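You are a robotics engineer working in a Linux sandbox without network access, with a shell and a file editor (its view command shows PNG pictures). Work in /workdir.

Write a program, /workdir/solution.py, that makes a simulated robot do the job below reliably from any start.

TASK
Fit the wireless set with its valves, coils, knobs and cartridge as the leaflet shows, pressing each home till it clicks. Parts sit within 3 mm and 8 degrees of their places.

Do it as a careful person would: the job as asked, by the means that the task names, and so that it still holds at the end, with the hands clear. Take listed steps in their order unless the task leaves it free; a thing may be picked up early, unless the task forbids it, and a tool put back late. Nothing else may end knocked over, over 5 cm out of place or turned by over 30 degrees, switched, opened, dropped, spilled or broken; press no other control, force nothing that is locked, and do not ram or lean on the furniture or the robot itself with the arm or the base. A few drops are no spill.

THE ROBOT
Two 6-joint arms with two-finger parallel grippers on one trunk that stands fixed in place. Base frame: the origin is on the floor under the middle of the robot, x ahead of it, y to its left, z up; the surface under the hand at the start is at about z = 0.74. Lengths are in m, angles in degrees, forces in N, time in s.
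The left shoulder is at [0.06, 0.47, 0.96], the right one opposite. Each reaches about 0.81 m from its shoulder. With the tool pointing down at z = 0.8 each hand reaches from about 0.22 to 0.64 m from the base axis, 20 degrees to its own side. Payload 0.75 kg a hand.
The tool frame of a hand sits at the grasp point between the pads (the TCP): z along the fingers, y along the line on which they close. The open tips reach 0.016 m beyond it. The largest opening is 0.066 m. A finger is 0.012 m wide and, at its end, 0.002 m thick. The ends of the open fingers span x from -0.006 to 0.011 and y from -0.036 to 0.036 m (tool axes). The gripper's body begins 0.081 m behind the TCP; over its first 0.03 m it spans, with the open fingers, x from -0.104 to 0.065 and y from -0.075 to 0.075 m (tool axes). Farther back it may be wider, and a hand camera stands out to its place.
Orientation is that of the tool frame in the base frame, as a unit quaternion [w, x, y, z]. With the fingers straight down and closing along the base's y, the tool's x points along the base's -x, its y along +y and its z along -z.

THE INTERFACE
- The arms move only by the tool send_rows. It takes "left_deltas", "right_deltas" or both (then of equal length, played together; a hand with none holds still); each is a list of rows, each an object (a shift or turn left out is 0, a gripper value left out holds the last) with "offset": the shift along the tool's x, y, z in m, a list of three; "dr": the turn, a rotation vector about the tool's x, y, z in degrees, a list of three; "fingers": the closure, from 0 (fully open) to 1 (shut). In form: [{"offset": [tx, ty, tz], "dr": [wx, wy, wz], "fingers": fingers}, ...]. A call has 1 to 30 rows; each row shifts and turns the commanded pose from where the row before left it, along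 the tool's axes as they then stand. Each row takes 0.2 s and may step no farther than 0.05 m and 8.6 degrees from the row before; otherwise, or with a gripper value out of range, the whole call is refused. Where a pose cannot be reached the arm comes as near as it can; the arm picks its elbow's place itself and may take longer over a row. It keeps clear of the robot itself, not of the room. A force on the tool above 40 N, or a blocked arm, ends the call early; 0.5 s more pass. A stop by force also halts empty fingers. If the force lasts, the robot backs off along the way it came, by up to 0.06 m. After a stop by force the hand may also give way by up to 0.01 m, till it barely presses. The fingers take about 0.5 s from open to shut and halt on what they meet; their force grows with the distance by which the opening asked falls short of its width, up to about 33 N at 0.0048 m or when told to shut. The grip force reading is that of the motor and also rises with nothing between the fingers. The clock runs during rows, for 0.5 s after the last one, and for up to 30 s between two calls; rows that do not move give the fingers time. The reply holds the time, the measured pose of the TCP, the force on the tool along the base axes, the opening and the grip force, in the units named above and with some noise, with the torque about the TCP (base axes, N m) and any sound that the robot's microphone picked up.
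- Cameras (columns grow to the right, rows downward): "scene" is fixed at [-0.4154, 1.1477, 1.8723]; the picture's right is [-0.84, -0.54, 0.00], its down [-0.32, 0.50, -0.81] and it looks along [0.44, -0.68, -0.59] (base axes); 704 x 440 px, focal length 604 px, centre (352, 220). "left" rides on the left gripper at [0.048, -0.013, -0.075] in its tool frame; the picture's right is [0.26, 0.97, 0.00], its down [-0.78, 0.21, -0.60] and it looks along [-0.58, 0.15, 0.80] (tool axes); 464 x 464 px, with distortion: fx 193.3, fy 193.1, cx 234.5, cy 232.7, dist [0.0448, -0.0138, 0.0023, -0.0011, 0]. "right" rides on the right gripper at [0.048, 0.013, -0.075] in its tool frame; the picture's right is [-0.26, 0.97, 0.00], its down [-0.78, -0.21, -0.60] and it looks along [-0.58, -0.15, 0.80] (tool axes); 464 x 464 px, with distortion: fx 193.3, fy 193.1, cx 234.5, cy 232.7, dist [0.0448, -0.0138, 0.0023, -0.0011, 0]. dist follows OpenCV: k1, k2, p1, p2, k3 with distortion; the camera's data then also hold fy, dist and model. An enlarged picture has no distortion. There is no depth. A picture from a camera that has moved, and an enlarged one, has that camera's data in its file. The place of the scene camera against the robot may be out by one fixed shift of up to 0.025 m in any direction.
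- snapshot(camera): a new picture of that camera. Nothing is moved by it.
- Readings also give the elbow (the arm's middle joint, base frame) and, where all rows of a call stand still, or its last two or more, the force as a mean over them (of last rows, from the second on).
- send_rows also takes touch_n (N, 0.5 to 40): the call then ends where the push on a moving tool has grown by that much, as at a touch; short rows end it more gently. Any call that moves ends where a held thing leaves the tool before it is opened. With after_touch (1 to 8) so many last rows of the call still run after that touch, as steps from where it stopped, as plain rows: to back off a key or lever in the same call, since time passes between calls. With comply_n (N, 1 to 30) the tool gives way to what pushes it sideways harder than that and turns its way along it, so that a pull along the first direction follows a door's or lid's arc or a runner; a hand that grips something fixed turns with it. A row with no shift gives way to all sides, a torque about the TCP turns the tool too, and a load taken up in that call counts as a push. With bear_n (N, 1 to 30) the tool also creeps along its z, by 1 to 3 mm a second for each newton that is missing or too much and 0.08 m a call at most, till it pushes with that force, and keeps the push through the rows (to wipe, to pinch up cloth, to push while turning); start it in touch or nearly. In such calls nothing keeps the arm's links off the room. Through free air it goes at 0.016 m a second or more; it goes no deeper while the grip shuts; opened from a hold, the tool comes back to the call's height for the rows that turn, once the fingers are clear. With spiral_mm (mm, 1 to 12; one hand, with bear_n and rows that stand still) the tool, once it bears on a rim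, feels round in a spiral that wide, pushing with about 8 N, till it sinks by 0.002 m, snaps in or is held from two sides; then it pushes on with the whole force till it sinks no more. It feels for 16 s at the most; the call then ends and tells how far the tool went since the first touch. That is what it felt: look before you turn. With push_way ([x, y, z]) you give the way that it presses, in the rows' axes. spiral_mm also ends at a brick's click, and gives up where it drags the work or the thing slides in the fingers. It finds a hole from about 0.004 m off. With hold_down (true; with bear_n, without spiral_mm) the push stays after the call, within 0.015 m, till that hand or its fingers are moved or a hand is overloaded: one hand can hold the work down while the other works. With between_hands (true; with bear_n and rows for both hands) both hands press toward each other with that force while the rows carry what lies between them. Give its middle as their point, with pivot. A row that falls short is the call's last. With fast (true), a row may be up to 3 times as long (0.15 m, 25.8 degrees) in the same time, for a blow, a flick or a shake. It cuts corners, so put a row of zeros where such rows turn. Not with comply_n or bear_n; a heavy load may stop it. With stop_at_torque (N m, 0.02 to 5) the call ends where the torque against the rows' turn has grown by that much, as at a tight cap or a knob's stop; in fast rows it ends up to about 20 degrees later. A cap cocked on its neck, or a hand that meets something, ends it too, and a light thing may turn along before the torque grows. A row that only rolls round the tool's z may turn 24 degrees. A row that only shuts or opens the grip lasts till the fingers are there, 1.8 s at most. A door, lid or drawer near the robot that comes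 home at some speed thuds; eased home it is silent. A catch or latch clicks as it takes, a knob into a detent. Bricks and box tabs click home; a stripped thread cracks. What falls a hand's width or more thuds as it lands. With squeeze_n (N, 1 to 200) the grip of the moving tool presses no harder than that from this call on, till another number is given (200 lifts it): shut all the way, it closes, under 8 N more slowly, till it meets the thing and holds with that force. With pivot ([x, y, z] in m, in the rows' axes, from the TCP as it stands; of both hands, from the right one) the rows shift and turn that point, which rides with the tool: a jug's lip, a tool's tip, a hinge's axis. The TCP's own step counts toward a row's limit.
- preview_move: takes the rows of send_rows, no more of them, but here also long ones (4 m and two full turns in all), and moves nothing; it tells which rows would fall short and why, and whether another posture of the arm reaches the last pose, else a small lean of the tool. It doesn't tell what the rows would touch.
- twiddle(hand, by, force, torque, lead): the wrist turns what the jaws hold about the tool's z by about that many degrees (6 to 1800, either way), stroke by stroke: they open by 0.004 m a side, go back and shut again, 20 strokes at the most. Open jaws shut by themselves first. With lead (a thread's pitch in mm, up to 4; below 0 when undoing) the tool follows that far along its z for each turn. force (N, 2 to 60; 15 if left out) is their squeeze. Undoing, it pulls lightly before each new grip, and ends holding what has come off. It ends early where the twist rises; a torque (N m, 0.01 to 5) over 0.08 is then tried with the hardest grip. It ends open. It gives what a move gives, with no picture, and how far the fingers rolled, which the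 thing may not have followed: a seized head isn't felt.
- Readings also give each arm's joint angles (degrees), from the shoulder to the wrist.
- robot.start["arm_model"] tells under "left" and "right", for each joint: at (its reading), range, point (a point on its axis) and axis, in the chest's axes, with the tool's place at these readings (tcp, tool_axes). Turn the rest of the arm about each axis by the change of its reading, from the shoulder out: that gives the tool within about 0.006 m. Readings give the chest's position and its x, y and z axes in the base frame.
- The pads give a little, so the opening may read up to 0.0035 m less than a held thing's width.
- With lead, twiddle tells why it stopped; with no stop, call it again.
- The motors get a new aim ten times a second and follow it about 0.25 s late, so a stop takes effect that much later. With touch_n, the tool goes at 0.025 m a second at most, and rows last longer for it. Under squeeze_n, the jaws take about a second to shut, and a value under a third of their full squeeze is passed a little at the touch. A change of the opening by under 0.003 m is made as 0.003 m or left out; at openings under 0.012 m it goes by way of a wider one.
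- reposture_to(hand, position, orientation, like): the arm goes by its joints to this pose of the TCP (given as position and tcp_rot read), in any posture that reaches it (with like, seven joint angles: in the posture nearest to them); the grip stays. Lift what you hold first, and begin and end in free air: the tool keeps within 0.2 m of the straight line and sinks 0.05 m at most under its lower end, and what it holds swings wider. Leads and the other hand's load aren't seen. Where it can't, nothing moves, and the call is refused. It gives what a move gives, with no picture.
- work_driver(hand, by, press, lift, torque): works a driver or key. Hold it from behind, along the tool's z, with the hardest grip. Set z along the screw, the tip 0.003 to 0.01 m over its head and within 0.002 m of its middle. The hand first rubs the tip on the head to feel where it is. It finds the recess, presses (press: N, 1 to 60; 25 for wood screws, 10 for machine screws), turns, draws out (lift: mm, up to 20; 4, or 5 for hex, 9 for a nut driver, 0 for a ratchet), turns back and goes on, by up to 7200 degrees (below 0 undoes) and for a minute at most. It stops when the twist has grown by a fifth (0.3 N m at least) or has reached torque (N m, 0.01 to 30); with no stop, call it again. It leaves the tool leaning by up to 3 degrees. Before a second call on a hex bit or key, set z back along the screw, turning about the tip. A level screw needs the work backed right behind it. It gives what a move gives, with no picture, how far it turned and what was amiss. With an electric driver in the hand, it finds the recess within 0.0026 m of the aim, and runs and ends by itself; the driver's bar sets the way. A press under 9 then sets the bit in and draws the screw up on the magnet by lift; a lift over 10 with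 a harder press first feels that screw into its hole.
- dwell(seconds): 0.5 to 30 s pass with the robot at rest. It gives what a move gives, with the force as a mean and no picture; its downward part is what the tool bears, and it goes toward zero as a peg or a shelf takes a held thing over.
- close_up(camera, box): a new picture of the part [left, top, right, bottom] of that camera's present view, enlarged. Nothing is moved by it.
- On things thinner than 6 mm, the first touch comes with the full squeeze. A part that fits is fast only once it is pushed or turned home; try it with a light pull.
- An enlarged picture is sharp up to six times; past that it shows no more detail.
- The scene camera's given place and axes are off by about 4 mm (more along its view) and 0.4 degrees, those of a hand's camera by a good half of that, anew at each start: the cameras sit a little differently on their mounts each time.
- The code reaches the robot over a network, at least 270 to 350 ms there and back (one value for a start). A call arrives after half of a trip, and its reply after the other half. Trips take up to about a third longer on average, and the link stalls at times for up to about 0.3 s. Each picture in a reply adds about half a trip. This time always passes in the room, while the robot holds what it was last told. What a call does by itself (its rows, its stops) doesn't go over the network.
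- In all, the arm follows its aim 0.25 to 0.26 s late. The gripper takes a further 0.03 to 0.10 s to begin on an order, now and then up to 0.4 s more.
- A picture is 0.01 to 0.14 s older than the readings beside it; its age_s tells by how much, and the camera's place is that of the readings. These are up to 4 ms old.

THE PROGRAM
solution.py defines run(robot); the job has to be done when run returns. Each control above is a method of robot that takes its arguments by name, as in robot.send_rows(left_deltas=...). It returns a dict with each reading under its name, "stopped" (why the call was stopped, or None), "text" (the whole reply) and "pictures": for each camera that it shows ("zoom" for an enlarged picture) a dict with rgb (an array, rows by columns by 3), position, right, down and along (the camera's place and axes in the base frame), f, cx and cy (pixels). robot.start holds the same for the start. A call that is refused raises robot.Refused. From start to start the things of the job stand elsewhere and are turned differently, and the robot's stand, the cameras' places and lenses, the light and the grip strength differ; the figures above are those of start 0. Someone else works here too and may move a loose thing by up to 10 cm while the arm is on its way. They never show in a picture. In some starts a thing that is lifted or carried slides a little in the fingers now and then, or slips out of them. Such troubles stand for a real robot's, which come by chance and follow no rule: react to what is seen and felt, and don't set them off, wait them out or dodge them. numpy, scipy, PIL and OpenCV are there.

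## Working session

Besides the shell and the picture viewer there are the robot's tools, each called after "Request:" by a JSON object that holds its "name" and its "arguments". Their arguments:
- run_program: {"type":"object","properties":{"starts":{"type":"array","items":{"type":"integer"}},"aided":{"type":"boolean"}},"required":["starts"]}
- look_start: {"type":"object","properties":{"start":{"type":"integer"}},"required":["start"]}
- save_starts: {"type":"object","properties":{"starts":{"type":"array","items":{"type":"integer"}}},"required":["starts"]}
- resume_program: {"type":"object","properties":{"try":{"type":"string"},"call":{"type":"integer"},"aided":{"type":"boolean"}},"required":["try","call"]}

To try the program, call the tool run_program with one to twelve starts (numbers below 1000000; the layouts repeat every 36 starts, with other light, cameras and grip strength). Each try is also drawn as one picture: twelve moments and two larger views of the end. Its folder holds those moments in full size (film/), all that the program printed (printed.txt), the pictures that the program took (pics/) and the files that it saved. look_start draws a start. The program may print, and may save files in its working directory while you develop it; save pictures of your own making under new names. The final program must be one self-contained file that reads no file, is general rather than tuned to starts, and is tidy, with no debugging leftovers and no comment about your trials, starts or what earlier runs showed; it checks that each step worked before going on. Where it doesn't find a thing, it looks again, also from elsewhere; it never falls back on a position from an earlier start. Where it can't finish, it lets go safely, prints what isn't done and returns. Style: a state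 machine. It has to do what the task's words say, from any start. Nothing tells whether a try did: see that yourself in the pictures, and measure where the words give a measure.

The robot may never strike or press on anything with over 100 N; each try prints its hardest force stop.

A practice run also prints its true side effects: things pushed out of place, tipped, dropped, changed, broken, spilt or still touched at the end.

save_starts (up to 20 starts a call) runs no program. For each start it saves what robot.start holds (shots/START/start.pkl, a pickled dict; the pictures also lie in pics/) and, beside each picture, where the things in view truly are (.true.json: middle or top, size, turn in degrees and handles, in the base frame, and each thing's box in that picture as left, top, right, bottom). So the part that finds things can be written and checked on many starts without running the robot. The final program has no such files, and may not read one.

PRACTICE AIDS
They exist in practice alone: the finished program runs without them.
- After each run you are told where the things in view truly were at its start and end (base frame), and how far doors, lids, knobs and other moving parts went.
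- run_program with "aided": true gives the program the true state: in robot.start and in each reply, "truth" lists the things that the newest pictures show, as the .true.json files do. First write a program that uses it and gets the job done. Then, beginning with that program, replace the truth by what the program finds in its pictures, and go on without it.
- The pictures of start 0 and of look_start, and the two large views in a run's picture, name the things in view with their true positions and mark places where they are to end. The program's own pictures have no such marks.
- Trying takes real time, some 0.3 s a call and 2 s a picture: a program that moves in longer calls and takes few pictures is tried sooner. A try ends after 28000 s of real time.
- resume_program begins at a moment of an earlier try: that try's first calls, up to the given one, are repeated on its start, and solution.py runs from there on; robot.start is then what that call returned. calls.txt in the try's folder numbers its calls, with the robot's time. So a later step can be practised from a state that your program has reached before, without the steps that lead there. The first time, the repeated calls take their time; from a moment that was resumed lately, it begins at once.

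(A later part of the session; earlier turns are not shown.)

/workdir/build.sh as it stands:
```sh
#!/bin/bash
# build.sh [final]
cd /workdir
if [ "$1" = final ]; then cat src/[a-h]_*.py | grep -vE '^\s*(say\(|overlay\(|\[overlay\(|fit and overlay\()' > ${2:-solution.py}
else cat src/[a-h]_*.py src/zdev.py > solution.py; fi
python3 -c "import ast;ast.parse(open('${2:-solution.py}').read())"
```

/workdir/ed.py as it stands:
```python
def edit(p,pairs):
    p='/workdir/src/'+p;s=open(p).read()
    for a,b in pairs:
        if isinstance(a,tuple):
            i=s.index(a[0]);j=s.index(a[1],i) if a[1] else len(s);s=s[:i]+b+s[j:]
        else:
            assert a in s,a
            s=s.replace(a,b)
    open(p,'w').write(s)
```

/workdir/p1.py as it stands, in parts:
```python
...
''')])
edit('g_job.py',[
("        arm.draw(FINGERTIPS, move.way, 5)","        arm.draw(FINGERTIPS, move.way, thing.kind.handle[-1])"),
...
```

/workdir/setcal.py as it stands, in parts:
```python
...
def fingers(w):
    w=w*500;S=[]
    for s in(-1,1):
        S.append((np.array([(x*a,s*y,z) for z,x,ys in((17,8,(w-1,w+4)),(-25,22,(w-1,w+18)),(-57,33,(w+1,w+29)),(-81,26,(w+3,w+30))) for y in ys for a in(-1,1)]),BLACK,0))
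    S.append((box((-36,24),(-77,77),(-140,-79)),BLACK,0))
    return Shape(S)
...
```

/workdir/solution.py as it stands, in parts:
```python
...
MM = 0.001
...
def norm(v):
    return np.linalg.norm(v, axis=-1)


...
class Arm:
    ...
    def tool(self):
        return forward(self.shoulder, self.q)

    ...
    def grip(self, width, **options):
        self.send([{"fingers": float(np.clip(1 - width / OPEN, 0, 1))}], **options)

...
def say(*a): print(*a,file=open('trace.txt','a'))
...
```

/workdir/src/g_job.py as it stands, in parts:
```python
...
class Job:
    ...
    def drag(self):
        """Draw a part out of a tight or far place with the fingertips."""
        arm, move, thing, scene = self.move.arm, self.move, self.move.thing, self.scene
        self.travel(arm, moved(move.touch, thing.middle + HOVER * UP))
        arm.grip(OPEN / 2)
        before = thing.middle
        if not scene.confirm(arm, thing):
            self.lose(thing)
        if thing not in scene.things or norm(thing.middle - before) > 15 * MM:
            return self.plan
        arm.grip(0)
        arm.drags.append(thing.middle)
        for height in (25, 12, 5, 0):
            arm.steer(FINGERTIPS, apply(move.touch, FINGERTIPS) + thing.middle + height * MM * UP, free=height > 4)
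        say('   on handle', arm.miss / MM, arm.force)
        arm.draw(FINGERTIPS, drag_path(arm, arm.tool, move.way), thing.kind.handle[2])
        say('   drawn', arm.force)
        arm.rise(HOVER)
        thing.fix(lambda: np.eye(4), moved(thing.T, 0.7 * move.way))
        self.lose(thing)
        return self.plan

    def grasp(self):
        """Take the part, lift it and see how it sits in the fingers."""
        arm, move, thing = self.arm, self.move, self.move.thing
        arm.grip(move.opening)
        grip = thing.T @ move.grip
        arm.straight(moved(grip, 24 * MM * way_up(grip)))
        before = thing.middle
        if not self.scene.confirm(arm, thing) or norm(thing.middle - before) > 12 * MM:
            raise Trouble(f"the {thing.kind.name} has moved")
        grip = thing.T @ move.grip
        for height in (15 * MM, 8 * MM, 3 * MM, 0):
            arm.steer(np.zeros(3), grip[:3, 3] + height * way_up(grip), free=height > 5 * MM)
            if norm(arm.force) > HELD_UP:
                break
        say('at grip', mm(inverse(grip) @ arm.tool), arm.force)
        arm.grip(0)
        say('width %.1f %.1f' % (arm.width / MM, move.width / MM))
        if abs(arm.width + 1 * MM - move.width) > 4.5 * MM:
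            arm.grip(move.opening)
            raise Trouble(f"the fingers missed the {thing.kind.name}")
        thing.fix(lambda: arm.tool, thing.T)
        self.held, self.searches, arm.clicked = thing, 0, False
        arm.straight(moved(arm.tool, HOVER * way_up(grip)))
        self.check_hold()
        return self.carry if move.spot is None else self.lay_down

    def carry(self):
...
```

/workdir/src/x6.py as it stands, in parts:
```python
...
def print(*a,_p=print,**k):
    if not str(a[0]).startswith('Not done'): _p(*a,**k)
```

Request:
{"name": "run_program", "arguments": {"starts": [93,99,100,101,102,103,104,105]}}

```text
start 93: the program ran to its end; ended at 1322 s after 818 calls; force stops 0; side effects: none; picture: runs/058_start93/film.png
truly, at the start (base frame, m): wireless set middle [0.409, -0.101, 0.782], turned 83.0 degrees; radio valve middle [0.359, -0.454, 0.758], turned 90.0 degrees; radio valve middle [0.481, -0.416, 0.758], turned -161.0 degrees; radio valve middle [0.603, -0.298, 0.758], turned -127.0 degrees; red coil middle [0.471, 0.389, 0.749], turned 36.0 degrees; green coil middle [0.366, 0.177, 0.749], turned 164.0 degrees; tuning knob middle [0.421, 0.323, 0.751], turned 6.0 degrees; tuning knob middle [0.641, 0.043, 0.751], turned 137.0 degrees; yellow cartridge middle [0.694, -0.395, 0.746], turned 168.0 degrees; cartridge rest middle [0.43, -0.396, 0.746], turned -90.0 degrees; coil block middle [0.545, 0.214, 0.752], turned -90.0 degrees; valve block middle [0.54, -0.431, 0.752], turned -90.0 degrees
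truly, at the end (base frame, m): wireless set middle [0.409, -0.101, 0.782], turned 83.0 degrees; radio valve middle [0.367, -0.04, 0.857], turned 173.0 degrees; radio valve middle [0.376, 0.034, 0.857], turned 173.0 degrees; radio valve middle [0.357, -0.114, 0.857], turned 173.0 degrees; red coil middle [0.345, -0.246, 0.847], turned 83.0 degrees; green coil middle [0.352, -0.197, 0.847], turned 83.0 degrees; tuning knob middle [0.467, -0.002, 0.821], turned 173.0 degrees; tuning knob middle [0.441, -0.211, 0.821], turned -167.0 degrees; yellow cartridge middle [0.454, -0.107, 0.816], turned -97.0 degrees; cartridge rest middle [0.43, -0.396, 0.746], turned -90.0 degrees

start 99: the program ran to its end; ended at 1371 s after 957 calls; force stops 0; side effects: none; picture: runs/058_start99/film.png
truly, at the start (base frame, m): wireless set middle [0.39, -0.046, 0.782], turned -90.0 degrees; radio valve middle [0.563, -0.262, 0.758], turned -57.0 degrees; radio valve middle [0.369, -0.368, 0.758], turned 17.0 degrees; radio valve middle [0.407, -0.54, 0.758], turned 84.0 degrees; red coil middle [0.232, 0.001, 0.749], turned -118.0 degrees; green coil middle [0.304, 0.407, 0.749], turned 71.0 degrees; tuning knob middle [0.229, 0.184, 0.751], turned -106.0 degrees; tuning knob middle [0.316, 0.34, 0.751], turned -72.0 degrees; yellow cartridge middle [0.34, -0.427, 0.746], turned -23.0 degrees; cartridge rest middle [0.33, -0.346, 0.746], turned -90.0 degrees; valve block middle [0.426, -0.381, 0.752], turned -93.0 degrees; coil block middle [0.445, 0.264, 0.752], turned -90.0 degrees
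truly, at the end (base frame, m): wireless set middle [0.39, -0.046, 0.782], turned -90.0 degrees; radio valve middle [0.44, -0.101, 0.857], turned 180.0 degrees; radio valve middle [0.44, -0.026, 0.857], turned 180.0 degrees; radio valve middle [0.44, -0.176, 0.857], turned -90.0 degrees; red coil middle [0.435, 0.106, 0.847], turned 90.0 degrees; green coil middle [0.435, 0.057, 0.847], turned 90.0 degrees; tuning knob middle [0.345, 0.059, 0.821], turned 169.0 degrees; tuning knob middle [0.345, -0.151, 0.821], turned 159.0 degrees; yellow cartridge middle [0.345, -0.047, 0.816], turned 90.0 degrees; cartridge rest middle [0.33, -0.346, 0.746], turned -90.0 degrees; valve block middle [0.432, -0.382, 0.752], turned -92.0 degrees; coil block middle [0.445, 0.264, 0.752], turned -90.0 degrees

start 100: the program ran to its end; ended at 1409 s after 1020 calls; force stops 0; side effects: none; picture: runs/058_start100/film.png
truly, at the start (base frame, m): wireless set middle [0.471, -0.133, 0.782], turned -95.0 degrees; radio valve middle [0.325, -0.499, 0.758], turned 165.0 degrees; radio valve middle [0.303, -0.411, 0.758], turned 106.0 degrees; radio valve middle [0.358, -0.57, 0.757], turned -123.0 degrees; red coil middle [0.594, 0.103, 0.749], turned 139.0 degrees; green coil middle [0.591, 0.253, 0.749], turned 2.0 degrees; tuning knob middle [0.277, 0.269, 0.751], turned -62.0 degrees; tuning knob middle [0.316, 0.157, 0.751], turned 88.0 degrees; yellow cartridge middle [0.296, -0.208, 0.746], turned -95.0 degrees; coil block middle [0.491, 0.164, 0.752], turned -95.0 degrees; cartridge rest middle [0.38, -0.446, 0.746], turned -90.0 degrees
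truly, at the end (base frame, m): wireless set middle [0.471, -0.133, 0.782], turned -95.0 degrees; radio valve middle [0.509, -0.267, 0.857], turned -95.0 degrees; radio valve middle [0.523, -0.118, 0.857], turned 175.0 degrees; radio valve middle [0.517, -0.192, 0.857], turned 85.0 degrees; red coil middle [0.529, 0.014, 0.847], turned -94.0 degrees; green coil middle [0.525, -0.035, 0.847], turned -96.0 degrees; tuning knob middle [0.435, -0.025, 0.821], turned 25.0 degrees; tuning knob middle [0.417, -0.234, 0.821], turned -5.0 degrees; yellow cartridge middle [0.426, -0.129, 0.816], turned -95.0 degrees; cartridge rest middle [0.38, -0.446, 0.746], turned -90.0 degrees

start 101: the program ran to its end; ended at 1285 s after 860 calls; force stops 0; side effects: none; picture: runs/058_start101/film.png
truly, at the start (base frame, m): wireless set middle [0.555, -0.143, 0.782], turned -85.0 degrees; radio valve middle [0.521, -0.653, 0.758], turned -118.0 degrees; radio valve middle [0.572, -0.484, 0.758], turned 169.0 degrees; radio valve middle [0.529, -0.373, 0.758], turned 80.0 degrees; red coil middle [0.645, 0.222, 0.749], turned -112.0 degrees; green coil middle [0.44, 0.183, 0.749], turned -14.0 degrees; tuning knob middle [0.368, 0.081, 0.751], turned -153.0 degrees; tuning knob middle [0.409, 0.273, 0.751], turned 60.0 degrees; yellow cartridge middle [0.378, -0.291, 0.746], turned 98.0 degrees; cartridge rest middle [0.43, -0.446, 0.746], turned -90.0 degrees; coil block middle [0.573, 0.164, 0.752], turned -84.0 degrees; valve block middle [0.633, -0.473, 0.752], turned -85.0 degrees
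truly, at the end (base frame, m): wireless set middle [0.555, -0.143, 0.782], turned -85.0 degrees; radio valve middle [0.616, -0.268, 0.857], turned -175.0 degrees; radio valve middle [0.609, -0.194, 0.857], turned -85.0 degrees; radio valve middle [0.604, -0.118, 0.857], turned -175.0 degrees; red coil middle [0.586, 0.012, 0.847], turned 96.0 degrees; green coil middle [0.591, -0.037, 0.847], turned -85.0 degrees; tuning knob middle [0.519, -0.252, 0.821], turned 95.0 degrees; tuning knob middle [0.501, -0.042, 0.821], turned -26.0 degrees; yellow cartridge middle [0.51, -0.147, 0.816], turned 95.0 degrees; cartridge rest middle [0.43, -0.446, 0.746], turned -90.0 degrees

start 102: the program ran to its end; ended at 1118 s after 746 calls; force stops 0; side effects: none; picture: runs/058_start102/film.png
truly, at the start (base frame, m): wireless set middle [0.445, -0.074, 0.782], turned -91.0 degrees; radio valve middle [0.385, -0.369, 0.758], turned 155.0 degrees; radio valve middle [0.555, -0.305, 0.758], turned 36.0 degrees; radio valve middle [0.275, -0.439, 0.758], turned -177.0 degrees; red coil middle [0.572, 0.276, 0.749], turned -144.0 degrees; green coil middle [0.514, 0.364, 0.749], turned 104.0 degrees; tuning knob middle [0.347, 0.231, 0.751], turned -141.0 degrees; tuning knob middle [0.251, -0.106, 0.751], turned -22.0 degrees; yellow cartridge middle [0.402, -0.538, 0.746], turned 71.0 degrees; valve block middle [0.491, -0.409, 0.752], turned -91.0 degrees; cartridge rest middle [0.33, -0.396, 0.746], turned -90.0 degrees; coil block middle [0.48, 0.25, 0.752], turned -111.0 degrees; leaflet middle [0.682, -0.018, 0.873], turned -91.0 degrees
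truly, at the end (base frame, m): wireless set middle [0.445, -0.074, 0.782], turned -91.0 degrees; radio valve middle [0.496, -0.054, 0.857], turned 89.0 degrees; radio valve middle [0.494, -0.204, 0.857], turned 89.0 degrees; radio valve middle [0.495, -0.129, 0.857], turned 179.0 degrees; red coil middle [0.492, 0.078, 0.847], turned 89.0 degrees; green coil middle [0.492, 0.029, 0.847], turned 89.0 degrees; tuning knob middle [0.402, 0.032, 0.821], turned 138.0 degrees; tuning knob middle [0.399, -0.178, 0.821], turned -121.0 degrees; yellow cartridge middle [0.4, -0.073, 0.817], turned 89.0 degrees; cartridge rest middle [0.33, -0.396, 0.746], turned -90.0 degrees; coil block middle [0.48, 0.25, 0.752], turned -111.0 degrees

start 103: the program ran to its end; ended at 1205 s after 803 calls; force stops 0; side effects: none; picture: runs/058_start103/film.png
truly, at the start (base frame, m): wireless set middle [0.418, -0.053, 0.782], turned -96.0 degrees; radio valve middle [0.368, -0.419, 0.758], turned 177.0 degrees; radio valve middle [0.447, -0.571, 0.758], turned 80.0 degrees; radio valve middle [0.335, -0.495, 0.758], turned 126.0 degrees; red coil middle [0.423, 0.359, 0.749], turned -108.0 degrees; green coil middle [0.342, 0.379, 0.749], turned -102.0 degrees; tuning knob middle [0.217, 0.199, 0.751], turned 42.0 degrees; tuning knob middle [0.309, 0.292, 0.751], turned 23.0 degrees; yellow cartridge middle [0.217, -0.342, 0.746], turned 23.0 degrees; cartridge rest middle [0.33, -0.346, 0.746], turned -90.0 degrees; valve block middle [0.434, -0.434, 0.752], turned -96.0 degrees
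truly, at the end (base frame, m): wireless set middle [0.418, -0.053, 0.782], turned -96.0 degrees; radio valve middle [0.453, -0.188, 0.857], turned 174.0 degrees; radio valve middle [0.47, -0.039, 0.857], turned -6.0 degrees; radio valve middle [0.461, -0.113, 0.857], turned 174.0 degrees; red coil middle [0.479, 0.093, 0.847], turned 84.0 degrees; green coil middle [0.474, 0.044, 0.847], turned 85.0 degrees; tuning knob middle [0.362, -0.153, 0.821], turned 143.0 degrees; tuning knob middle [0.384, 0.056, 0.821], turned -67.0 degrees; yellow cartridge middle [0.373, -0.049, 0.816], turned -96.0 degrees; cartridge rest middle [0.33, -0.346, 0.746], turned -90.0 degrees; valve block middle [0.434, -0.433, 0.752], turned -96.0 degrees; coil block middle [0.511, 0.34, 0.752], turned -69.0 degrees

start 104: the program ran to its end; ended at 1223 s after 838 calls; force stops 0; side effects: none; picture: runs/058_start104/film.png
truly, at the start (base frame, m): wireless set middle [0.442, -0.027, 0.782], turned -90.0 degrees; radio valve middle [0.592, -0.113, 0.758], turned -13.0 degrees; radio valve middle [0.279, -0.234, 0.758], turned -169.0 degrees; radio valve middle [0.439, -0.242, 0.758], turned 127.0 degrees; red coil middle [0.383, 0.26, 0.749], turned 161.0 degrees; green coil middle [0.471, 0.35, 0.749], turned 175.0 degrees; tuning knob middle [0.264, -0.026, 0.751], turned -112.0 degrees; tuning knob middle [0.602, 0.053, 0.751], turned 13.0 degrees; yellow cartridge middle [0.309, -0.336, 0.746], turned -101.0 degrees; cartridge rest middle [0.38, -0.346, 0.746], turned -90.0 degrees; valve block middle [0.493, -0.362, 0.752], turned -90.0 degrees
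truly, at the end (base frame, m): wireless set middle [0.442, -0.027, 0.782], turned -90.0 degrees; radio valve middle [0.492, -0.007, 0.857], turned -180.0 degrees; radio valve middle [0.492, -0.082, 0.857], turned -180.0 degrees; radio valve middle [0.493, -0.157, 0.857], turned -180.0 degrees; red coil middle [0.487, 0.125, 0.847], turned 89.0 degrees; green coil middle [0.487, 0.076, 0.847], turned 91.0 degrees; tuning knob middle [0.397, -0.132, 0.821], turned 150.0 degrees; tuning knob middle [0.397, 0.078, 0.821], turned -60.0 degrees; yellow cartridge middle [0.397, -0.028, 0.816], turned 90.0 degrees; cartridge rest middle [0.38, -0.346, 0.746], turned -90.0 degrees; valve block middle [0.493, -0.362, 0.752], turned -90.0 degrees

start 105: the program ran to its end; ended at 1201 s after 798 calls; force stops 0; side effects: none; picture: runs/058_start105/film.png
truly, at the start (base frame, m): wireless set middle [0.435, -0.038, 0.782], turned -91.0 degrees; radio valve middle [0.342, -0.328, 0.758], turned -18.0 degrees; radio valve middle [0.418, -0.397, 0.758], turned -175.0 degrees; radio valve middle [0.557, -0.379, 0.758], turned -158.0 degrees; red coil middle [0.587, 0.317, 0.749], turned -102.0 degrees; green coil middle [0.446, 0.367, 0.749], turned 164.0 degrees; tuning knob middle [0.268, 0.235, 0.751], turned 6.0 degrees; tuning knob middle [0.316, 0.366, 0.751], turned -9.0 degrees; yellow cartridge middle [0.289, -0.224, 0.746], turned 100.0 degrees; cartridge rest middle [0.38, -0.346, 0.746], turned -90.0 degrees; coil block middle [0.464, 0.264, 0.752], turned -107.0 degrees; valve block middle [0.49, -0.381, 0.752], turned -90.0 degrees; leaflet middle [0.725, -0.036, 0.873], turned -80.0 degrees
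truly, at the end (base frame, m): wireless set middle [0.435, -0.038, 0.782], turned -91.0 degrees; radio valve middle [0.483, -0.094, 0.857], turned 179.0 degrees; radio valve middle [0.485, -0.019, 0.857], turned 179.0 degrees; radio valve middle [0.482, -0.169, 0.857], turned 179.0 degrees; red coil middle [0.483, 0.113, 0.847], turned 89.0 degrees; green coil middle [0.482, 0.064, 0.847], turned 89.0 degrees; tuning knob middle [0.387, -0.142, 0.821], turned 58.0 degrees; tuning knob middle [0.392, 0.068, 0.821], turned -121.0 degrees; yellow cartridge middle [0.39, -0.036, 0.817], turned 89.0 degrees; cartridge rest middle [0.38, -0.346, 0.746], turned -90.0 degrees; coil block middle [0.464, 0.264, 0.752], turned -107.0 degrees
```

```bash
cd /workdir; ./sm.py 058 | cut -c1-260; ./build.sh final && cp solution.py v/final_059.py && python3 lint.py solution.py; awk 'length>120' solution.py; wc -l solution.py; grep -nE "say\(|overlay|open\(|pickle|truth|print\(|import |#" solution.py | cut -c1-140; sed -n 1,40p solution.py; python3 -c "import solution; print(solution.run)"
```

```text
058_start93  Crepp*(z3.8 m0.77) ~Kl~S ~Kl~S >Kl_ Klep* Krepp*(z-0.1 m0.45) Rleep* Gleepp* Vreepp* Vreepp* >Vr_ Vleepp* I(z-1.8 m0.47)(z3.1 m0.50) cpu160 | 
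058_start99  Creep×4(z-0.9 m0.52 no)P(z5.2 m0.80 no) Klep* Kl Kleppp* Glep* >Rl_ Rlepep* Vr Vr !right arm was stopped:  8 (right hand): held thing left tool; commande!S Vreep !valve slipped out!S Vrep* Vr !right arm was stopped:  6 (right hand): held thing lef
058_start100  Crep* Kreppp* Klep* >Rl_ >Gl_ Gre×4p* Rlepp* Vr !right arm was stopped:  6 (right hand): held thing left tool; commande!S Vreepp*(z3.2 m0.51) Vrepepepeeppeppp* Vr !right arm was stopped:  8 (right hand): held thing left tool; commande!S Vreepp* I
058_start101  Creppp(z2.2 m0.88 no)P(z2. m0.61 no) Kl Klep* Krepp* >Rl_ >Gl_ Greepp* Rleep* Vreepp* ~Vr~S Vreeepepp* Vreeppp* I cpu147 | 
058_start102  Cre* KrS Klepp* Kreppp* Glep* >Rl_ Rleep* Vreeepp*(z2.1 m0.48) Vrep* Vreep* I(z0.7 m0.48) cpu145 | 
058_start103  >Cr_ Creppp* Kleepp* Klepp* Glep* Rlep* >Vr_ Vr !right arm was stopped:  4 (right hand): held thing left tool; commande!S Vrepp* Vreepp* Vreppp* I cpu163 | 
058_start104  Cr Crep* ~Kl~S Klepp* Kreeppp* Glep* Rlepep* ~Vr~S >Vr_ Vreeppp*(z3.2 m0.56) Vreepp* Vreeeppp* I(z4. m0.58) cpu152 | 
058_start105  Crepep* Kl Klep* Klep* Glep* Rleeep* >Vr_ >Vr_ >Vr_ Vrep* Vreepp*(z3.1 m0.57) Vrepp* I(z2.4 m0.47) cpu183 | 
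2239 solution.py
10:import re
11:from functools import cached_property
13:import cv2
14:import numpy as np
15:from scipy import ndimage
16:from scipy.optimize import least_squares
17:from scipy.spatial import ConvexHull
18:from scipy.spatial.transform import Rotation
26:# ---------------------------------------------------------------- poses
102:# ---------------------------------------------------------------- kinematics
146:# ---------------------------------------------------------------- shapes and their outlines
457:# ---------------------------------------------------------------- what things look like (mm)
542:# ---------------------------------------------------------------- kinds of things
761:# ---------------------------------------------------------------- one arm
1043:# ---------------------------------------------------------------- finding things in pictures
1160:# ---------------------------------------------------------------- what is where
1453:# ---------------------------------------------------------------- planning
1455:# Balls that cover the hand: x, y, z and radius in mm, and the side with whose finger the ball moves.
1794:# ---------------------------------------------------------------- the job
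1796:# Tool poses of the left arm for the first look round: x, y and z in m, lean and heading in degrees.
1800:HELD_UP = 22  # N; more than the joints' friction shows, so a finger rests on something
1826:                    print(f"Giving up: {trouble}.")
1830:                print(f"Not done: a {seat.kind.name} is not pressed home.")
1832:    # ---- states
1886:            print("Giving up: a part cannot be found.")
2145:    # ---- what the states share
"""Fits a wireless set as its leaflet shows: the cartridge, the two knobs, the two coils, then the three valves.

The hand cameras find the set, the parts and whatever is in the way by their colours, and measure them by fitting
the outlines of small solid models. Sightings of the set also calibrate the joints and the cameras. A planner picks
the arm and the grip for each part, and moves the part to a better spot first where no grip suits its seat. Each part
is aimed at its seat by eye and pressed till it clicks. The state machine that does all this is the class Job.

Poses are 4 x 4 matrices, lengths are in metres and angles in radians, unless a table or a docstring says otherwise.
"""
import re
from functools import cached_property

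import cv2
import numpy as np
from scipy import ndimage
from scipy.optimize import least_squares
from scipy.spatial import ConvexHull
from scipy.spatial.transform import Rotation

MM = 0.001
DEG = np.pi / 180
TABLE_Z = 0.74
UP = np.array([0.0, 0.0, 1.0])


# ---------------------------------------------------------------- poses

def rot(axis, angle):
    """Turn(s) about the x, y or z axis (0, 1, 2)."""
    angle = np.asarray(angle, float)
    i, j = (axis + 1) % 3, (axis + 2) % 3
    R = np.zeros(angle.shape + (3, 3))
    R[..., axis, axis] = 1
    R[..., i, i] = R[..., j, j] = np.cos(angle)
    R[..., j, i] = np.sin(angle)
    R[..., i, j] = -np.sin(angle)
    return R


def pose(R=np.eye(3), p=(0, 0, 0)):
<function run at 0x7fc2a3b94680>
```

```bash
cd /workdir && for s in 99 100 103; do echo == $s; sed -n '/MOVE valve/,$p' runs/058_start$s/trace.txt | grep -E "MOVE|   grip |at grip|^width|^held|TROUBLE|thud|STATE (carry|enter|lay|let_go|press)" | uniq | cut -c1-130 | head -62; done
```

```text
== 99
MOVE valve right 1.9 [ 365.6 -514.9  755.8] 
MOVE valve right 0.2 [ 575.1 -260.2  755.3] 
   grip right 0.2 opening 56 tilt 26 True
at grip [ 2.7  1.6 -0.5 -0.4  0.3  0.4] [2.6 1.  2.6]
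width 35.0 38.0
TROUBLE the right arm was stopped: stopped in row 8 (right hand): the held thing left the tool; the commanded pose is now the meas
MOVE valve right 4.0 [ 373.6 -368.5  757.1] 
   grip right 7.1 opening 56 tilt 52 True
at grip [ 6.5  5.5 -8.8 -1.1 -0.4 -1. ] [-13.1   0.5  27.4]
width 33.4 38.0
held 309 [-1.9  6.6 -1.9 -2.5 -2.4  1.8] merit 0.60
STATE carry t=823
held 310 [-0.6  1.1 -1.7  2.4  2.2  0.8] merit 0.62
STATE enter t=831
STATE enter t=851
STATE press t=865
TROUBLE the valve slipped out
MOVE valve right 0.0 [465.4 -45.4 863.4] 
   grip right 0.5 opening 56 tilt 21 True
at grip [-1.1 -0.3 -0.5  3.5  0.3  3.8] [1.1 1.6 3.1]
width 35.5 38.0
held 341 [ 0.4 -0.   1.9  0.3 -2.3  0.6] merit 0.66
STATE carry t=934
held 342 [-0.   0.1 -0.9  0.9 -0.2  0.3] merit 0.64
STATE enter t=937
STATE press t=952
STATE let_go t=988
MOVE valve right 0.9 [ 540.7 -251.1  757. ] 
   grip right 0.9 opening 56 tilt 39 True
at grip [-1.6 -0.7  0.5  0.  -0.3  0.1] [-7.1 -1.4  2.9]
width 35.5 38.0
TROUBLE the right arm was stopped: stopped in row 6 (right hand): the held thing left the tool; the commanded pose is now the meas
MOVE valve right 1.5 [ 527.3 -245.4  757.8] 
   grip right 1.3 opening 56 tilt 45 True
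at grip [ 3.5  3.4 -3.  -0.9  0.8 -0.2] [-1.  -2.8 15.3]
width 35.5 38.0
held 384 [-0.2  1.9 -0.2  2.2  1.9 -1.3] merit 0.65
STATE carry t=1074
held 385 [-0.2  0.1  0.3  0.3  0.5 -0. ] merit 0.62
STATE enter t=1083
STATE enter t=1103
STATE press t=1113
STATE let_go t=1148
MOVE valve right 0.2 [ 411.5 -538.4  757.3] 
   grip right 0.1 opening 56 tilt 37 True
at grip [ 0.6 -0.2  1.   0.1 -0.2 -0.6] [-7.2  2.5  2.8]
width 36.5 38.0
TROUBLE the right arm was stopped: stopped in row 7 (right hand): the held thing left the tool; the commanded pose is now the meas
MOVE valve right 0.9 [ 428.4 -541.4  758.4] 
   grip right 0.9 opening 56 tilt 18 True
at grip [-0.2 -0.3 -0.5  0.5  0.3 -0.2] [-6.3  0.4  2.9]
width 35.2 38.0
held 435 [-0.4  0.8 -0.2  0.2 -0.6 -0.9] merit 0.84
STATE carry t=1218
held 436 [-0.7  1.4 -2.  -2.3 -0.7  3.1] merit 0.67
STATE enter t=1226
STATE press t=1241
held 449 [-0.7  0.2  0.3  0.4 -4.3 -0.1] merit 0.64
STATE let_go t=1287
== 100
MOVE valve right 0.0 [ 356.9 -574.3  757.3] 
   grip right 0.0 opening 56 tilt 36 True
at grip [-1.4  0.6 -1.3 -0.9  0.3 -0.1] [ 2.7 -0.8  2.3]
width 36.0 38.0
held 293 [ 0.7  0.2  2.2  0.3  0.6 -1.7] merit 0.80
STATE carry t=765
TROUBLE the right arm was stopped: stopped in row 6 (right hand): the held thing left the tool; the commanded pose is now the meas
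MOVE valve right 0.0 [ 369.2 -585.6  758.1] 
   grip right 0.0 opening 56 tilt 36 True
at grip [ 1.1  0.6  1.1 -0.1  1.1 -0.4] [-7.2  3.1  2. ]
width 35.0 38.0
held 315 [-0.1  0.4 -0.1  1.1  0.6 -0.2] merit 0.75
STATE carry t=815
held 316 [-0.2  1.8 -3.  -2.2 -0.6  1.7] merit 0.72
STATE enter t=823
STATE enter t=843
STATE press t=856
STATE let_go t=906
MOVE valve right 0.1 [ 323.1 -503.8  758.9] 
   grip right 0.1 opening 56 tilt 36 True
at grip [ 0.1 -0.1 -0.7  1.1  0.3  1.1] [ 1.8 -0.2  2.1]
width 35.2 38.0
held 351 [ 0.2  0.4 -2.4  0.4  0.4  0.3] merit 0.70
STATE carry t=938
held 352 [ 0.   0.1  0.8 -0.3 -0.2 -0.4] merit 0.66
STATE enter t=944
STATE press t=958
STATE enter t=979
STATE press t=989
STATE enter t=1010
STATE press t=1020
STATE enter t=1040
STATE enter t=1055
STATE press t=1069
STATE enter t=1095
STATE press t=1109
STATE let_go t=1181
MOVE valve right 0.0 [ 304.2 -414.5  760.1] 
   grip right 0.0 opening 56 tilt 34 True
at grip [-0.6  0.4  0.  -1.   0.3 -0.4] [2.7 0.7 2.5]
width 36.0 38.0
TROUBLE the right arm was stopped: stopped in row 8 (right hand): the held thing left the tool; the commanded pose is now the meas
MOVE valve right 1.2 [ 295.7 -406.3  759.1] 
   grip right 1.1 opening 56 tilt 30 True
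at grip [-0.7 -0.7  0.2 -1.  -0.7 -0.1] [1.3 0.  2.4]
width 35.2 38.0
held 439 [-0.1 -0.6 -0.8 -0.1  0.5  0. ] merit 0.78
STATE carry t=1256
held 440 [-0.  -0.  -1.2 -0.3 -0.3  0. ] merit 0.75
STATE enter t=1263
STATE enter t=1282
STATE press t=1293
STATE let_go t=1340
== 103
MOVE valve right 2.3 [ 363.6 -421.6  757.5] transfer
   grip right 2.2 opening 48 tilt 15 True
at grip [-0.1  0.2 -0.5 -0.3 -0.  -1. ] [-2.8 -0.6  2.9]
width 29.4 30.0
held 253 [-0.5 -1.2 -0.3  3.1 -0.6  0.8] merit 0.58
STATE lay_down t=688
held 254 [-0.2  0.   0.7 -1.1  1.5 -0.5] merit 0.76
MOVE valve right 1.8 [ 440.5 -572.   759.2] 
   grip right 2.2 opening 56 tilt 26 True
at grip [ 0.3  1.  -1.5  0.   0.1 -0.4] [-1.1  1.8  4.6]
width 35.5 38.0
held 266 [ 0.1  0.8 -0.5  0.2 -0.1 -1.1] merit 0.82
STATE carry t=740
TROUBLE the right arm was stopped: stopped in row 4 (right hand): the held thing left the tool; the commanded pose is now the meas
MOVE valve right 1.9 [ 439.4 -590.7  760.5] 
   grip right 2.8 opening 56 tilt 28 True
at grip [ 1.6  0.7 -2.2 -0.7  0.3 -0.7] [-8.9  3.1  5.1]
width 35.8 38.0
held 285 [ 0.2 -0.1  0.6 -1.3 -0.1 -0.4] merit 0.84
STATE carry t=804
held 286 [-0.2  0.5 -2.8  0.5 -0.  -0.3] merit 0.73
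STATE enter t=811
STATE press t=826
STATE let_go t=878
MOVE valve right 0.1 [ 328.7 -496.1  759.5] 
   grip right 0.1 opening 56 tilt 36 True
at grip [-0.7 -0.5 -0.6 -0.4  0.9 -0.5] [-5.2 -0.9  2.6]
width 36.5 38.0
held 311 [-0.1 -0.2 -0.4 -0.1 -0.1  0.1] merit 0.80
STATE carry t=910
held 312 [ 0.2 -0.1 -1.  -0.1 -0.5  0.2] merit 0.66
STATE enter t=916
STATE enter t=935
STATE press t=946
STATE let_go t=995
MOVE valve right 0.0 [ 565.8 -426.3  758.5] 
   grip right 0.0 opening 56 tilt 35 True
at grip [-0.3 -0.3 -0.1  0.4 -0.5 -0.3] [-7.5  1.7  3.6]
width 35.8 38.0
held 343 [-0.4  1.2 -0.8  0.7  0.2 -0.2] merit 0.79
STATE carry t=1025
held 344 [ 0.3  0.3  0.9  0.1 -2.1 -1.4] merit 0.75
STATE enter t=1032
STATE press t=1046
STATE let_go t=1123
```

```bash
cd /workdir && python3 - <<'E'
import glob,re,numpy as np
R=[]
for f in glob.glob('runs/05[35678]_*/trace.txt')+glob.glob('runs/04[57]_*/trace.txt'):
    for l in open(f):
        if l.startswith('MOVE'): mv=l.strip()
        if l.startswith('at grip'):
            v=np.array(l.split('[')[1].split(']')[0].split(),float);R.append((round(np.linalg.norm(v[:3]),1),f.split('/')[1],mv[:24],'transfer' in mv,l.strip()))
print(len(R))
for r in sorted(R,reverse=True)[:10]: print(*r)
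from ed import edit
edit('g_job.py',[('''        """Take the part, lift it and see how it sits in the fingers."""
''','''        """Take the part, lift it and see how it sits in the fingers; a shallow grip only serves to move it."""
'''),('''        arm.grip(0)
        say('width''','''        shallow = norm(arm.tool[:3, 3] - grip[:3, 3]) > 9 * MM
        arm.grip(0)
        say('width'''),('''        return self.carry if move.spot is None else self.lay_down
''','''        return self.carry if move.spot is None and not shallow else self.lay_down
''')])
E
./build.sh final && cp solution.py v/final_059.py && python3 lint.py solution.py; awk 'length>120' solution.py; sed -n '/def grasp/,/def carry/p' solution.py
```

```text
576
12.2 058_start99 MOVE valve right 4.0 [ 3 False at grip [ 6.5  5.5 -8.8 -1.1 -0.4 -1. ] [-13.1   0.5  27.4]
8.9 047_start67 MOVE cartridge right 8.5 False at grip [ 2.3 -1.  -8.5  1.2  0.4 -0.1] [17.9 -0.6 32.2]
7.2 056_start90 MOVE red coil right 4.2  False at grip [ 5.2 -2.8 -4.1  0.3 -0.1 -0.6] [-11.7   0.8  12.5]
7.0 047_start63 MOVE valve right 5.4 [ 3 False at grip [ 2.7  4.7 -4.4 -1.6 -0.4 -1.8] [-15.2   1.9  32.3]
6.7 058_start100 MOVE red coil left 2.4 [ True at grip [-5.   2.8 -3.5 -0.5 -0.8 -0. ] [-0.5  0.8  7.2]
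5.7 058_start99 MOVE valve right 1.5 [ 5 False at grip [ 3.5  3.4 -3.  -0.9  0.8 -0.2] [-1.  -2.8 15.3]
5.7 057_start99 MOVE valve right 8.5 [ 3 False at grip [ 2.7  1.  -4.9  0.7  0.3  0.2] [-17.5  -5.4  29.7]
5.3 047_start66 MOVE valve right 0.8 [ 5 False at grip [-1.2 -1.8  4.8  0.4 -0.3  0.5] [-13.6  -1.6   3.2]
5.2 056_start85 MOVE valve right 1.7 [ 2 False at grip [ 1.   2.5 -4.5 -0.1  1.8 -0.7] [-9.4 -8.6 14.2]
5.1 058_start93 MOVE valve right 6.9 [ 4 True at grip [-2.6  0.3 -4.4 -0.2 -0.6 -0.3] [-19.9  -0.2  21.3]
    def grasp(self):
        """Take the part, lift it and see how it sits in the fingers; a shallow grip only serves to move it."""
        arm, move, thing = self.arm, self.move, self.move.thing
        arm.grip(move.opening)
        grip = thing.T @ move.grip
        arm.straight(moved(grip, 24 * MM * way_up(grip)))
        before = thing.middle
        if not self.scene.confirm(arm, thing) or norm(thing.middle - before) > 12 * MM:
            raise Trouble(f"the {thing.kind.name} has moved")
        grip = thing.T @ move.grip
        for height in (15 * MM, 8 * MM, 3 * MM, 0):
            arm.steer(np.zeros(3), grip[:3, 3] + height * way_up(grip), free=height > 5 * MM)
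            if norm(arm.force) > HELD_UP:
                break
        shallow = norm(arm.tool[:3, 3] - grip[:3, 3]) > 9 * MM
        arm.grip(0)
        if abs(arm.width + 1 * MM - move.width) > 4.5 * MM:
            arm.grip(move.opening)
            raise Trouble(f"the fingers missed the {thing.kind.name}")
        thing.fix(lambda: arm.tool, thing.T)
        self.held, self.searches, arm.clicked = thing, 0, False
        arm.straight(moved(arm.tool, HOVER * way_up(grip)))
        self.check_hold()
        return self.carry if move.spot is None and not shallow else self.lay_down

    def carry(self):
```

Request:
{"name": "run_program", "arguments": {"starts": [107,108,109,110,111,112,113,114]}}

```text
start 107: the program ran to its end; ended at 1298 s after 902 calls; force stops 0; side effects: none; picture: runs/059_start107/film.png
truly, at the start (base frame, m): wireless set middle [0.348, -0.143, 0.782], turned 93.0 degrees; radio valve middle [0.53, -0.22, 0.758], turned 136.0 degrees; radio valve middle [0.382, -0.45, 0.761], turned 6.0 degrees; radio valve middle [0.47, -0.62, 0.758], turned 113.0 degrees; red coil middle [0.574, -0.15, 0.749], turned -172.0 degrees; green coil middle [0.428, 0.312, 0.749], turned 158.0 degrees; tuning knob middle [0.592, 0.235, 0.751], turned 15.0 degrees; tuning knob middle [0.331, 0.139, 0.751], turned -166.0 degrees; yellow cartridge middle [0.295, -0.473, 0.746], turned -102.0 degrees; cartridge rest middle [0.361, -0.41, 0.746], turned -68.0 degrees; coil block middle [0.455, 0.203, 0.752], turned -100.0 degrees; valve block middle [0.49, -0.481, 0.752], turned -90.0 degrees; leaflet middle [0.745, -0.109, 0.873], turned -90.0 degrees
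truly, at the end (base frame, m): wireless set middle [0.347, -0.143, 0.782], turned 92.0 degrees; radio valve middle [0.298, -0.165, 0.857], turned -178.0 degrees; radio valve middle [0.292, -0.016, 0.857], turned -88.0 degrees; radio valve middle [0.296, -0.09, 0.857], turned -178.0 degrees; red coil middle [0.309, -0.297, 0.847], turned -90.0 degrees; green coil middle [0.307, -0.248, 0.847], turned 91.0 degrees; tuning knob middle [0.388, -0.037, 0.821], turned -13.0 degrees; tuning knob middle [0.397, -0.247, 0.821], turned -88.0 degrees; yellow cartridge middle [0.392, -0.141, 0.816], turned 92.0 degrees; cartridge rest middle [0.362, -0.41, 0.746], turned -68.0 degrees; coil block middle [0.455, 0.203, 0.752], turned -100.0 degrees

start 108: the program ran to its end; ended at 1028 s after 723 calls; force stops 0; side effects: none; picture: runs/059_start108/film.png
truly, at the start (base frame, m): wireless set middle [0.414, -0.041, 0.782], turned -94.0 degrees; radio valve middle [0.676, -0.481, 0.758], turned -41.0 degrees; radio valve middle [0.403, -0.458, 0.758], turned -50.0 degrees; radio valve middle [0.462, -0.536, 0.758], turned -84.0 degrees; red coil middle [0.326, 0.384, 0.749], turned 4.0 degrees; green coil middle [0.579, 0.128, 0.749], turned -155.0 degrees; tuning knob middle [0.373, 0.22, 0.751], turned 179.0 degrees; tuning knob middle [0.242, 0.245, 0.751], turned -23.0 degrees; yellow cartridge middle [0.34, -0.265, 0.746], turned -13.0 degrees; cartridge rest middle [0.38, -0.346, 0.746], turned -90.0 degrees; valve block middle [0.594, -0.378, 0.752], turned -94.0 degrees; coil block middle [0.495, 0.264, 0.752], turned -90.0 degrees
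truly, at the end (base frame, m): wireless set middle [0.414, -0.041, 0.782], turned -94.0 degrees; radio valve middle [0.465, -0.025, 0.857], turned 176.0 degrees; radio valve middle [0.46, -0.1, 0.857], turned 176.0 degrees; radio valve middle [0.454, -0.175, 0.857], turned -94.0 degrees; red coil middle [0.471, 0.107, 0.847], turned 87.0 degrees; green coil middle [0.467, 0.058, 0.847], turned 85.0 degrees; tuning knob middle [0.361, -0.142, 0.821], turned -154.0 degrees; tuning knob middle [0.377, 0.067, 0.821], turned -94.0 degrees; yellow cartridge middle [0.369, -0.039, 0.816], turned -94.0 degrees; cartridge rest middle [0.38, -0.346, 0.746], turned -90.0 degrees

start 109: the program ran to its end; ended at 1289 s after 814 calls; force stops 0; side effects: none; picture: runs/059_start109/film.png
truly, at the start (base frame, m): wireless set middle [0.431, -0.049, 0.782], turned -89.0 degrees; radio valve middle [0.319, -0.337, 0.758], turned 106.0 degrees; radio valve middle [0.587, -0.308, 0.758], turned -15.0 degrees; radio valve middle [0.567, -0.457, 0.758], turned -10.0 degrees; red coil middle [0.648, 0.239, 0.749], turned -106.0 degrees; green coil middle [0.275, 0.332, 0.749], turned 154.0 degrees; tuning knob middle [0.431, 0.331, 0.751], turned 62.0 degrees; tuning knob middle [0.298, 0.251, 0.751], turned 161.0 degrees; yellow cartridge middle [0.366, -0.43, 0.746], turned 133.0 degrees; cartridge rest middle [0.381, -0.346, 0.746], turned -92.0 degrees; valve block middle [0.49, -0.381, 0.752], turned -90.0 degrees
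truly, at the end (base frame, m): wireless set middle [0.431, -0.049, 0.782], turned -89.0 degrees; radio valve middle [0.483, -0.178, 0.857], turned 1.0 degrees; radio valve middle [0.482, -0.103, 0.857], turned -179.0 degrees; radio valve middle [0.481, -0.028, 0.857], turned -179.0 degrees; red coil middle [0.473, 0.104, 0.847], turned 92.0 degrees; green coil middle [0.474, 0.055, 0.847], turned 90.0 degrees; tuning knob middle [0.388, -0.155, 0.821], turned 71.0 degrees; tuning knob middle [0.384, 0.055, 0.821], turned 61.0 degrees; cartridge rest middle [0.381, -0.346, 0.746], turned -92.0 degrees; valve block middle [0.49, -0.381, 0.752], turned -90.0 degrees

start 110: the program ran to its end; ended at 1158 s after 813 calls; force stops 0; side effects: none; picture: runs/059_start110/film.png
truly, at the start (base frame, m): wireless set middle [0.49, -0.154, 0.782], turned 177.0 degrees; radio valve middle [0.367, -0.448, 0.758], turned 111.0 degrees; radio valve middle [0.331, -0.389, 0.758], turned 71.0 degrees; radio valve middle [0.432, -0.327, 0.758], turned -180.0 degrees; red coil middle [0.347, 0.101, 0.749], turned -141.0 degrees; green coil middle [0.616, -0.011, 0.749], turned -110.0 degrees; tuning knob middle [0.309, 0.24, 0.751], turned -35.0 degrees; tuning knob middle [0.451, 0.088, 0.751], turned -104.0 degrees; yellow cartridge middle [0.57, -0.333, 0.746], turned 108.0 degrees; cartridge rest middle [0.431, -0.446, 0.746], turned -90.0 degrees; valve block middle [0.54, -0.481, 0.752], turned -90.0 degrees; coil block middle [0.545, 0.164, 0.752], turned -90.0 degrees; leaflet middle [0.799, -0.101, 0.873], turned -90.0 degrees
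truly, at the end (base frame, m): wireless set middle [0.49, -0.154, 0.782], turned 177.0 degrees; radio valve middle [0.433, -0.201, 0.857], turned 177.0 degrees; radio valve middle [0.357, -0.198, 0.857], turned 177.0 degrees; radio valve middle [0.508, -0.204, 0.857], turned 177.0 degrees; red coil middle [0.64, -0.206, 0.847], turned 177.0 degrees; green coil middle [0.591, -0.204, 0.847], turned 177.0 degrees; tuning knob middle [0.387, -0.103, 0.821], turned -8.0 degrees; tuning knob middle [0.597, -0.114, 0.821], turned -169.0 degrees; yellow cartridge middle [0.492, -0.109, 0.816], turned 177.0 degrees; cartridge rest middle [0.431, -0.446, 0.746], turned -89.0 degrees

start 111: the program ran to its end; ended at 1512 s after 1075 calls; force stops 0; side effects: none; picture: runs/059_start111/film.png
truly, at the start (base frame, m): wireless set middle [0.44, -0.046, 0.782], turned -90.0 degrees; radio valve middle [0.55, -0.527, 0.757], turned -147.0 degrees; radio valve middle [0.34, -0.287, 0.758], turned 17.0 degrees; red coil middle [0.359, 0.37, 0.749], turned -101.0 degrees; green coil middle [0.37, 0.274, 0.749], turned 62.0 degrees; tuning knob middle [0.574, 0.395, 0.751], turned 119.0 degrees; tuning knob middle [0.236, 0.108, 0.751], turned 174.0 degrees; yellow cartridge middle [0.25, -0.033, 0.746], turned -179.0 degrees; coil block middle [0.495, 0.264, 0.752], turned -90.0 degrees; cartridge rest middle [0.38, -0.346, 0.746], turned -90.0 degrees; valve block middle [0.506, -0.371, 0.752], turned -72.0 degrees; leaflet middle [0.669, 0.065, 0.873], turned -90.0 degrees
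truly, at the end (base frame, m): wireless set middle [0.44, -0.046, 0.782], turned -90.0 degrees; radio valve middle [0.491, -0.1, 0.857], turned -90.0 degrees; radio valve middle [0.49, -0.175, 0.857], turned -90.0 degrees; radio valve middle [0.49, -0.026, 0.857], turned 180.0 degrees; red coil middle [0.485, 0.106, 0.847], turned 90.0 degrees; green coil middle [0.485, 0.057, 0.847], turned 92.0 degrees; tuning knob middle [0.395, 0.059, 0.821], turned 31.0 degrees; tuning knob middle [0.395, -0.151, 0.821], turned 91.0 degrees; yellow cartridge middle [0.395, -0.048, 0.816], turned 90.0 degrees; cartridge rest middle [0.38, -0.346, 0.746], turned -90.0 degrees

start 112: the program ran to its end; ended at 1721 s after 1216 calls; force stops 0; side effects: none; picture: runs/059_start112/film.png
truly, at the start (base frame, m): wireless set middle [0.359, -0.089, 0.782], turned 91.0 degrees; radio valve middle [0.453, -0.584, 0.758], turned 135.0 degrees; radio valve middle [0.366, -0.486, 0.758], turned -134.0 degrees; radio valve middle [0.575, -0.228, 0.758], turned 113.0 degrees; red coil middle [0.502, 0.34, 0.749], turned 34.0 degrees; green coil middle [0.541, -0.066, 0.749], turned -119.0 degrees; tuning knob middle [0.603, 0.194, 0.751], turned 136.0 degrees; tuning knob middle [0.547, 0.064, 0.751], turned 94.0 degrees; yellow cartridge middle [0.347, -0.336, 0.746], turned 19.0 degrees; cartridge rest middle [0.38, -0.396, 0.746], turned -90.0 degrees; coil block middle [0.495, 0.214, 0.752], turned -90.0 degrees; valve block middle [0.49, -0.431, 0.752], turned -90.0 degrees
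truly, at the end (base frame, m): wireless set middle [0.359, -0.089, 0.782], turned 91.0 degrees; radio valve middle [0.309, -0.11, 0.857], turned -179.0 degrees; radio valve middle [0.308, -0.035, 0.857], turned -179.0 degrees; radio valve middle [0.306, 0.04, 0.857], turned -179.0 degrees; red coil middle [0.317, -0.242, 0.847], turned 92.0 degrees; green coil middle [0.316, -0.193, 0.847], turned 90.0 degrees; tuning knob middle [0.406, -0.193, 0.821], turned 165.0 degrees; tuning knob middle [0.402, 0.017, 0.821], turned -179.0 degrees; cartridge rest middle [0.38, -0.396, 0.746], turned -90.0 degrees; valve block middle [0.49, -0.431, 0.752], turned -90.0 degrees

start 113: the program ran to its end; ended at 1409 s after 947 calls; force stops 0; side effects: none; picture: runs/059_start113/film.png
truly, at the start (base frame, m): wireless set middle [0.416, -0.092, 0.782], turned 176.0 degrees; radio valve middle [0.292, -0.288, 0.758], turned 115.0 degrees; radio valve middle [0.414, -0.381, 0.758], turned -27.0 degrees; radio valve middle [0.405, -0.527, 0.757], turned -166.0 degrees; red coil middle [0.378, 0.34, 0.749], turned -97.0 degrees; green coil middle [0.509, 0.244, 0.749], turned -3.0 degrees; tuning knob middle [0.325, 0.196, 0.751], turned -54.0 degrees; tuning knob middle [0.567, 0.138, 0.751], turned 108.0 degrees; yellow cartridge middle [0.554, -0.381, 0.746], turned -115.0 degrees; coil block middle [0.427, 0.194, 0.752], turned -88.0 degrees; cartridge rest middle [0.374, -0.345, 0.746], turned -93.0 degrees; valve block middle [0.473, -0.419, 0.752], turned -88.0 degrees
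truly, at the end (base frame, m): wireless set middle [0.416, -0.092, 0.782], turned 176.0 degrees; radio valve middle [0.358, -0.138, 0.857], turned 176.0 degrees; radio valve middle [0.283, -0.133, 0.857], turned -94.0 degrees; radio valve middle [0.433, -0.144, 0.857], turned 86.0 degrees; red coil middle [0.565, -0.148, 0.847], turned 178.0 degrees; green coil middle [0.516, -0.145, 0.847], turned 177.0 degrees; tuning knob middle [0.315, -0.04, 0.821], turned -80.0 degrees; tuning knob middle [0.524, -0.055, 0.821], turned 50.0 degrees; yellow cartridge middle [0.42, -0.048, 0.816], turned 176.0 degrees; cartridge rest middle [0.374, -0.345, 0.746], turned -93.0 degrees; valve block middle [0.473, -0.419, 0.752], turned -88.0 degrees; coil block middle [0.425, 0.194, 0.752], turned -87.0 degrees

start 114: the program ran to its end; ended at 1140 s after 771 calls; force stops 0; side effects: none; picture: runs/059_start114/film.png
truly, at the start (base frame, m): wireless set middle [0.414, 0.049, 0.782], turned 1.0 degrees; radio valve middle [0.401, -0.279, 0.758], turned -67.0 degrees; radio valve middle [0.314, -0.38, 0.757], turned -88.0 degrees; radio valve middle [0.607, -0.254, 0.758], turned -143.0 degrees; red coil middle [0.418, 0.383, 0.749], turned -170.0 degrees; green coil middle [0.628, 0.231, 0.749], turned 68.0 degrees; tuning knob middle [0.323, 0.226, 0.751], turned -103.0 degrees; tuning knob middle [0.653, 0.307, 0.751], turned 163.0 degrees; yellow cartridge middle [0.485, -0.185, 0.746], turned -93.0 degrees; cartridge rest middle [0.381, -0.346, 0.746], turned -90.0 degrees; valve block middle [0.518, -0.342, 0.752], turned -99.0 degrees; coil block middle [0.563, 0.279, 0.752], turned -92.0 degrees; leaflet middle [0.76, -0.061,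 0.873], turned -89.0 degrees
truly, at the end (base frame, m): wireless set middle [0.414, 0.048, 0.782], turned 1.0 degrees; radio valve middle [0.393, 0.098, 0.857], turned -89.0 degrees; radio valve middle [0.543, 0.1, 0.857], turned -179.0 degrees; radio valve middle [0.468, 0.099, 0.857], turned -89.0 degrees; red coil middle [0.261, 0.091, 0.847], turned -180.0 degrees; green coil middle [0.31, 0.092, 0.847], turned -179.0 degrees; tuning knob middle [0.309, 0.002, 0.821], turned -98.0 degrees; tuning knob middle [0.519, 0.005, 0.821], turned 136.0 degrees; yellow cartridge middle [0.414, 0.003, 0.816], turned -179.0 degrees; cartridge rest middle [0.381, -0.346, 0.746], turned -90.0 degrees
```

```bash
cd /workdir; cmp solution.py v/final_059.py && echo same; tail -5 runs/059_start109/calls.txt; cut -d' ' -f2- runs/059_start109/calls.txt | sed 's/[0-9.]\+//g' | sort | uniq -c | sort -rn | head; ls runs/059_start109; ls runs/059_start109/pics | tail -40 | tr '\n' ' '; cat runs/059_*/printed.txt
```

```text
same
810 1281.3 s send_rows
811 1281.7 s close_up
812 1282.3 s close_up
813 1285.6 s send_rows
814 1289.1 s send_rows
    425  s send_rows
    389  s close_up
calls.txt
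film
film.png
pics
printed.txt
solution.py
824_zoom.json 824_zoom.png 825_zoom.json 825_zoom.png 834_zoom.json 834_zoom.png 835_zoom.json 835_zoom.png 838_zoom.json 838_zoom.png 839_zoom.json 839_zoom.png 843_zoom.json 843_zoom.png 844_zoom.json 844_zoom.png 848_zoom.json 848_zoom.png 849_zoom.json 849_zoom.png 854_zoom.json 854_zoom.png 855_zoom.json 855_zoom.png 858_zoom.json 858_zoom.png 859_zoom.json 859_zoom.png 863_zoom.json 863_zoom.png 864_zoom.json 864_zoom.png 867_zoom.json 867_zoom.png 868_zoom.json 868_zoom.png 871_zoom.json 871_zoom.png 872_zoom.json 872_zoom.png 
```

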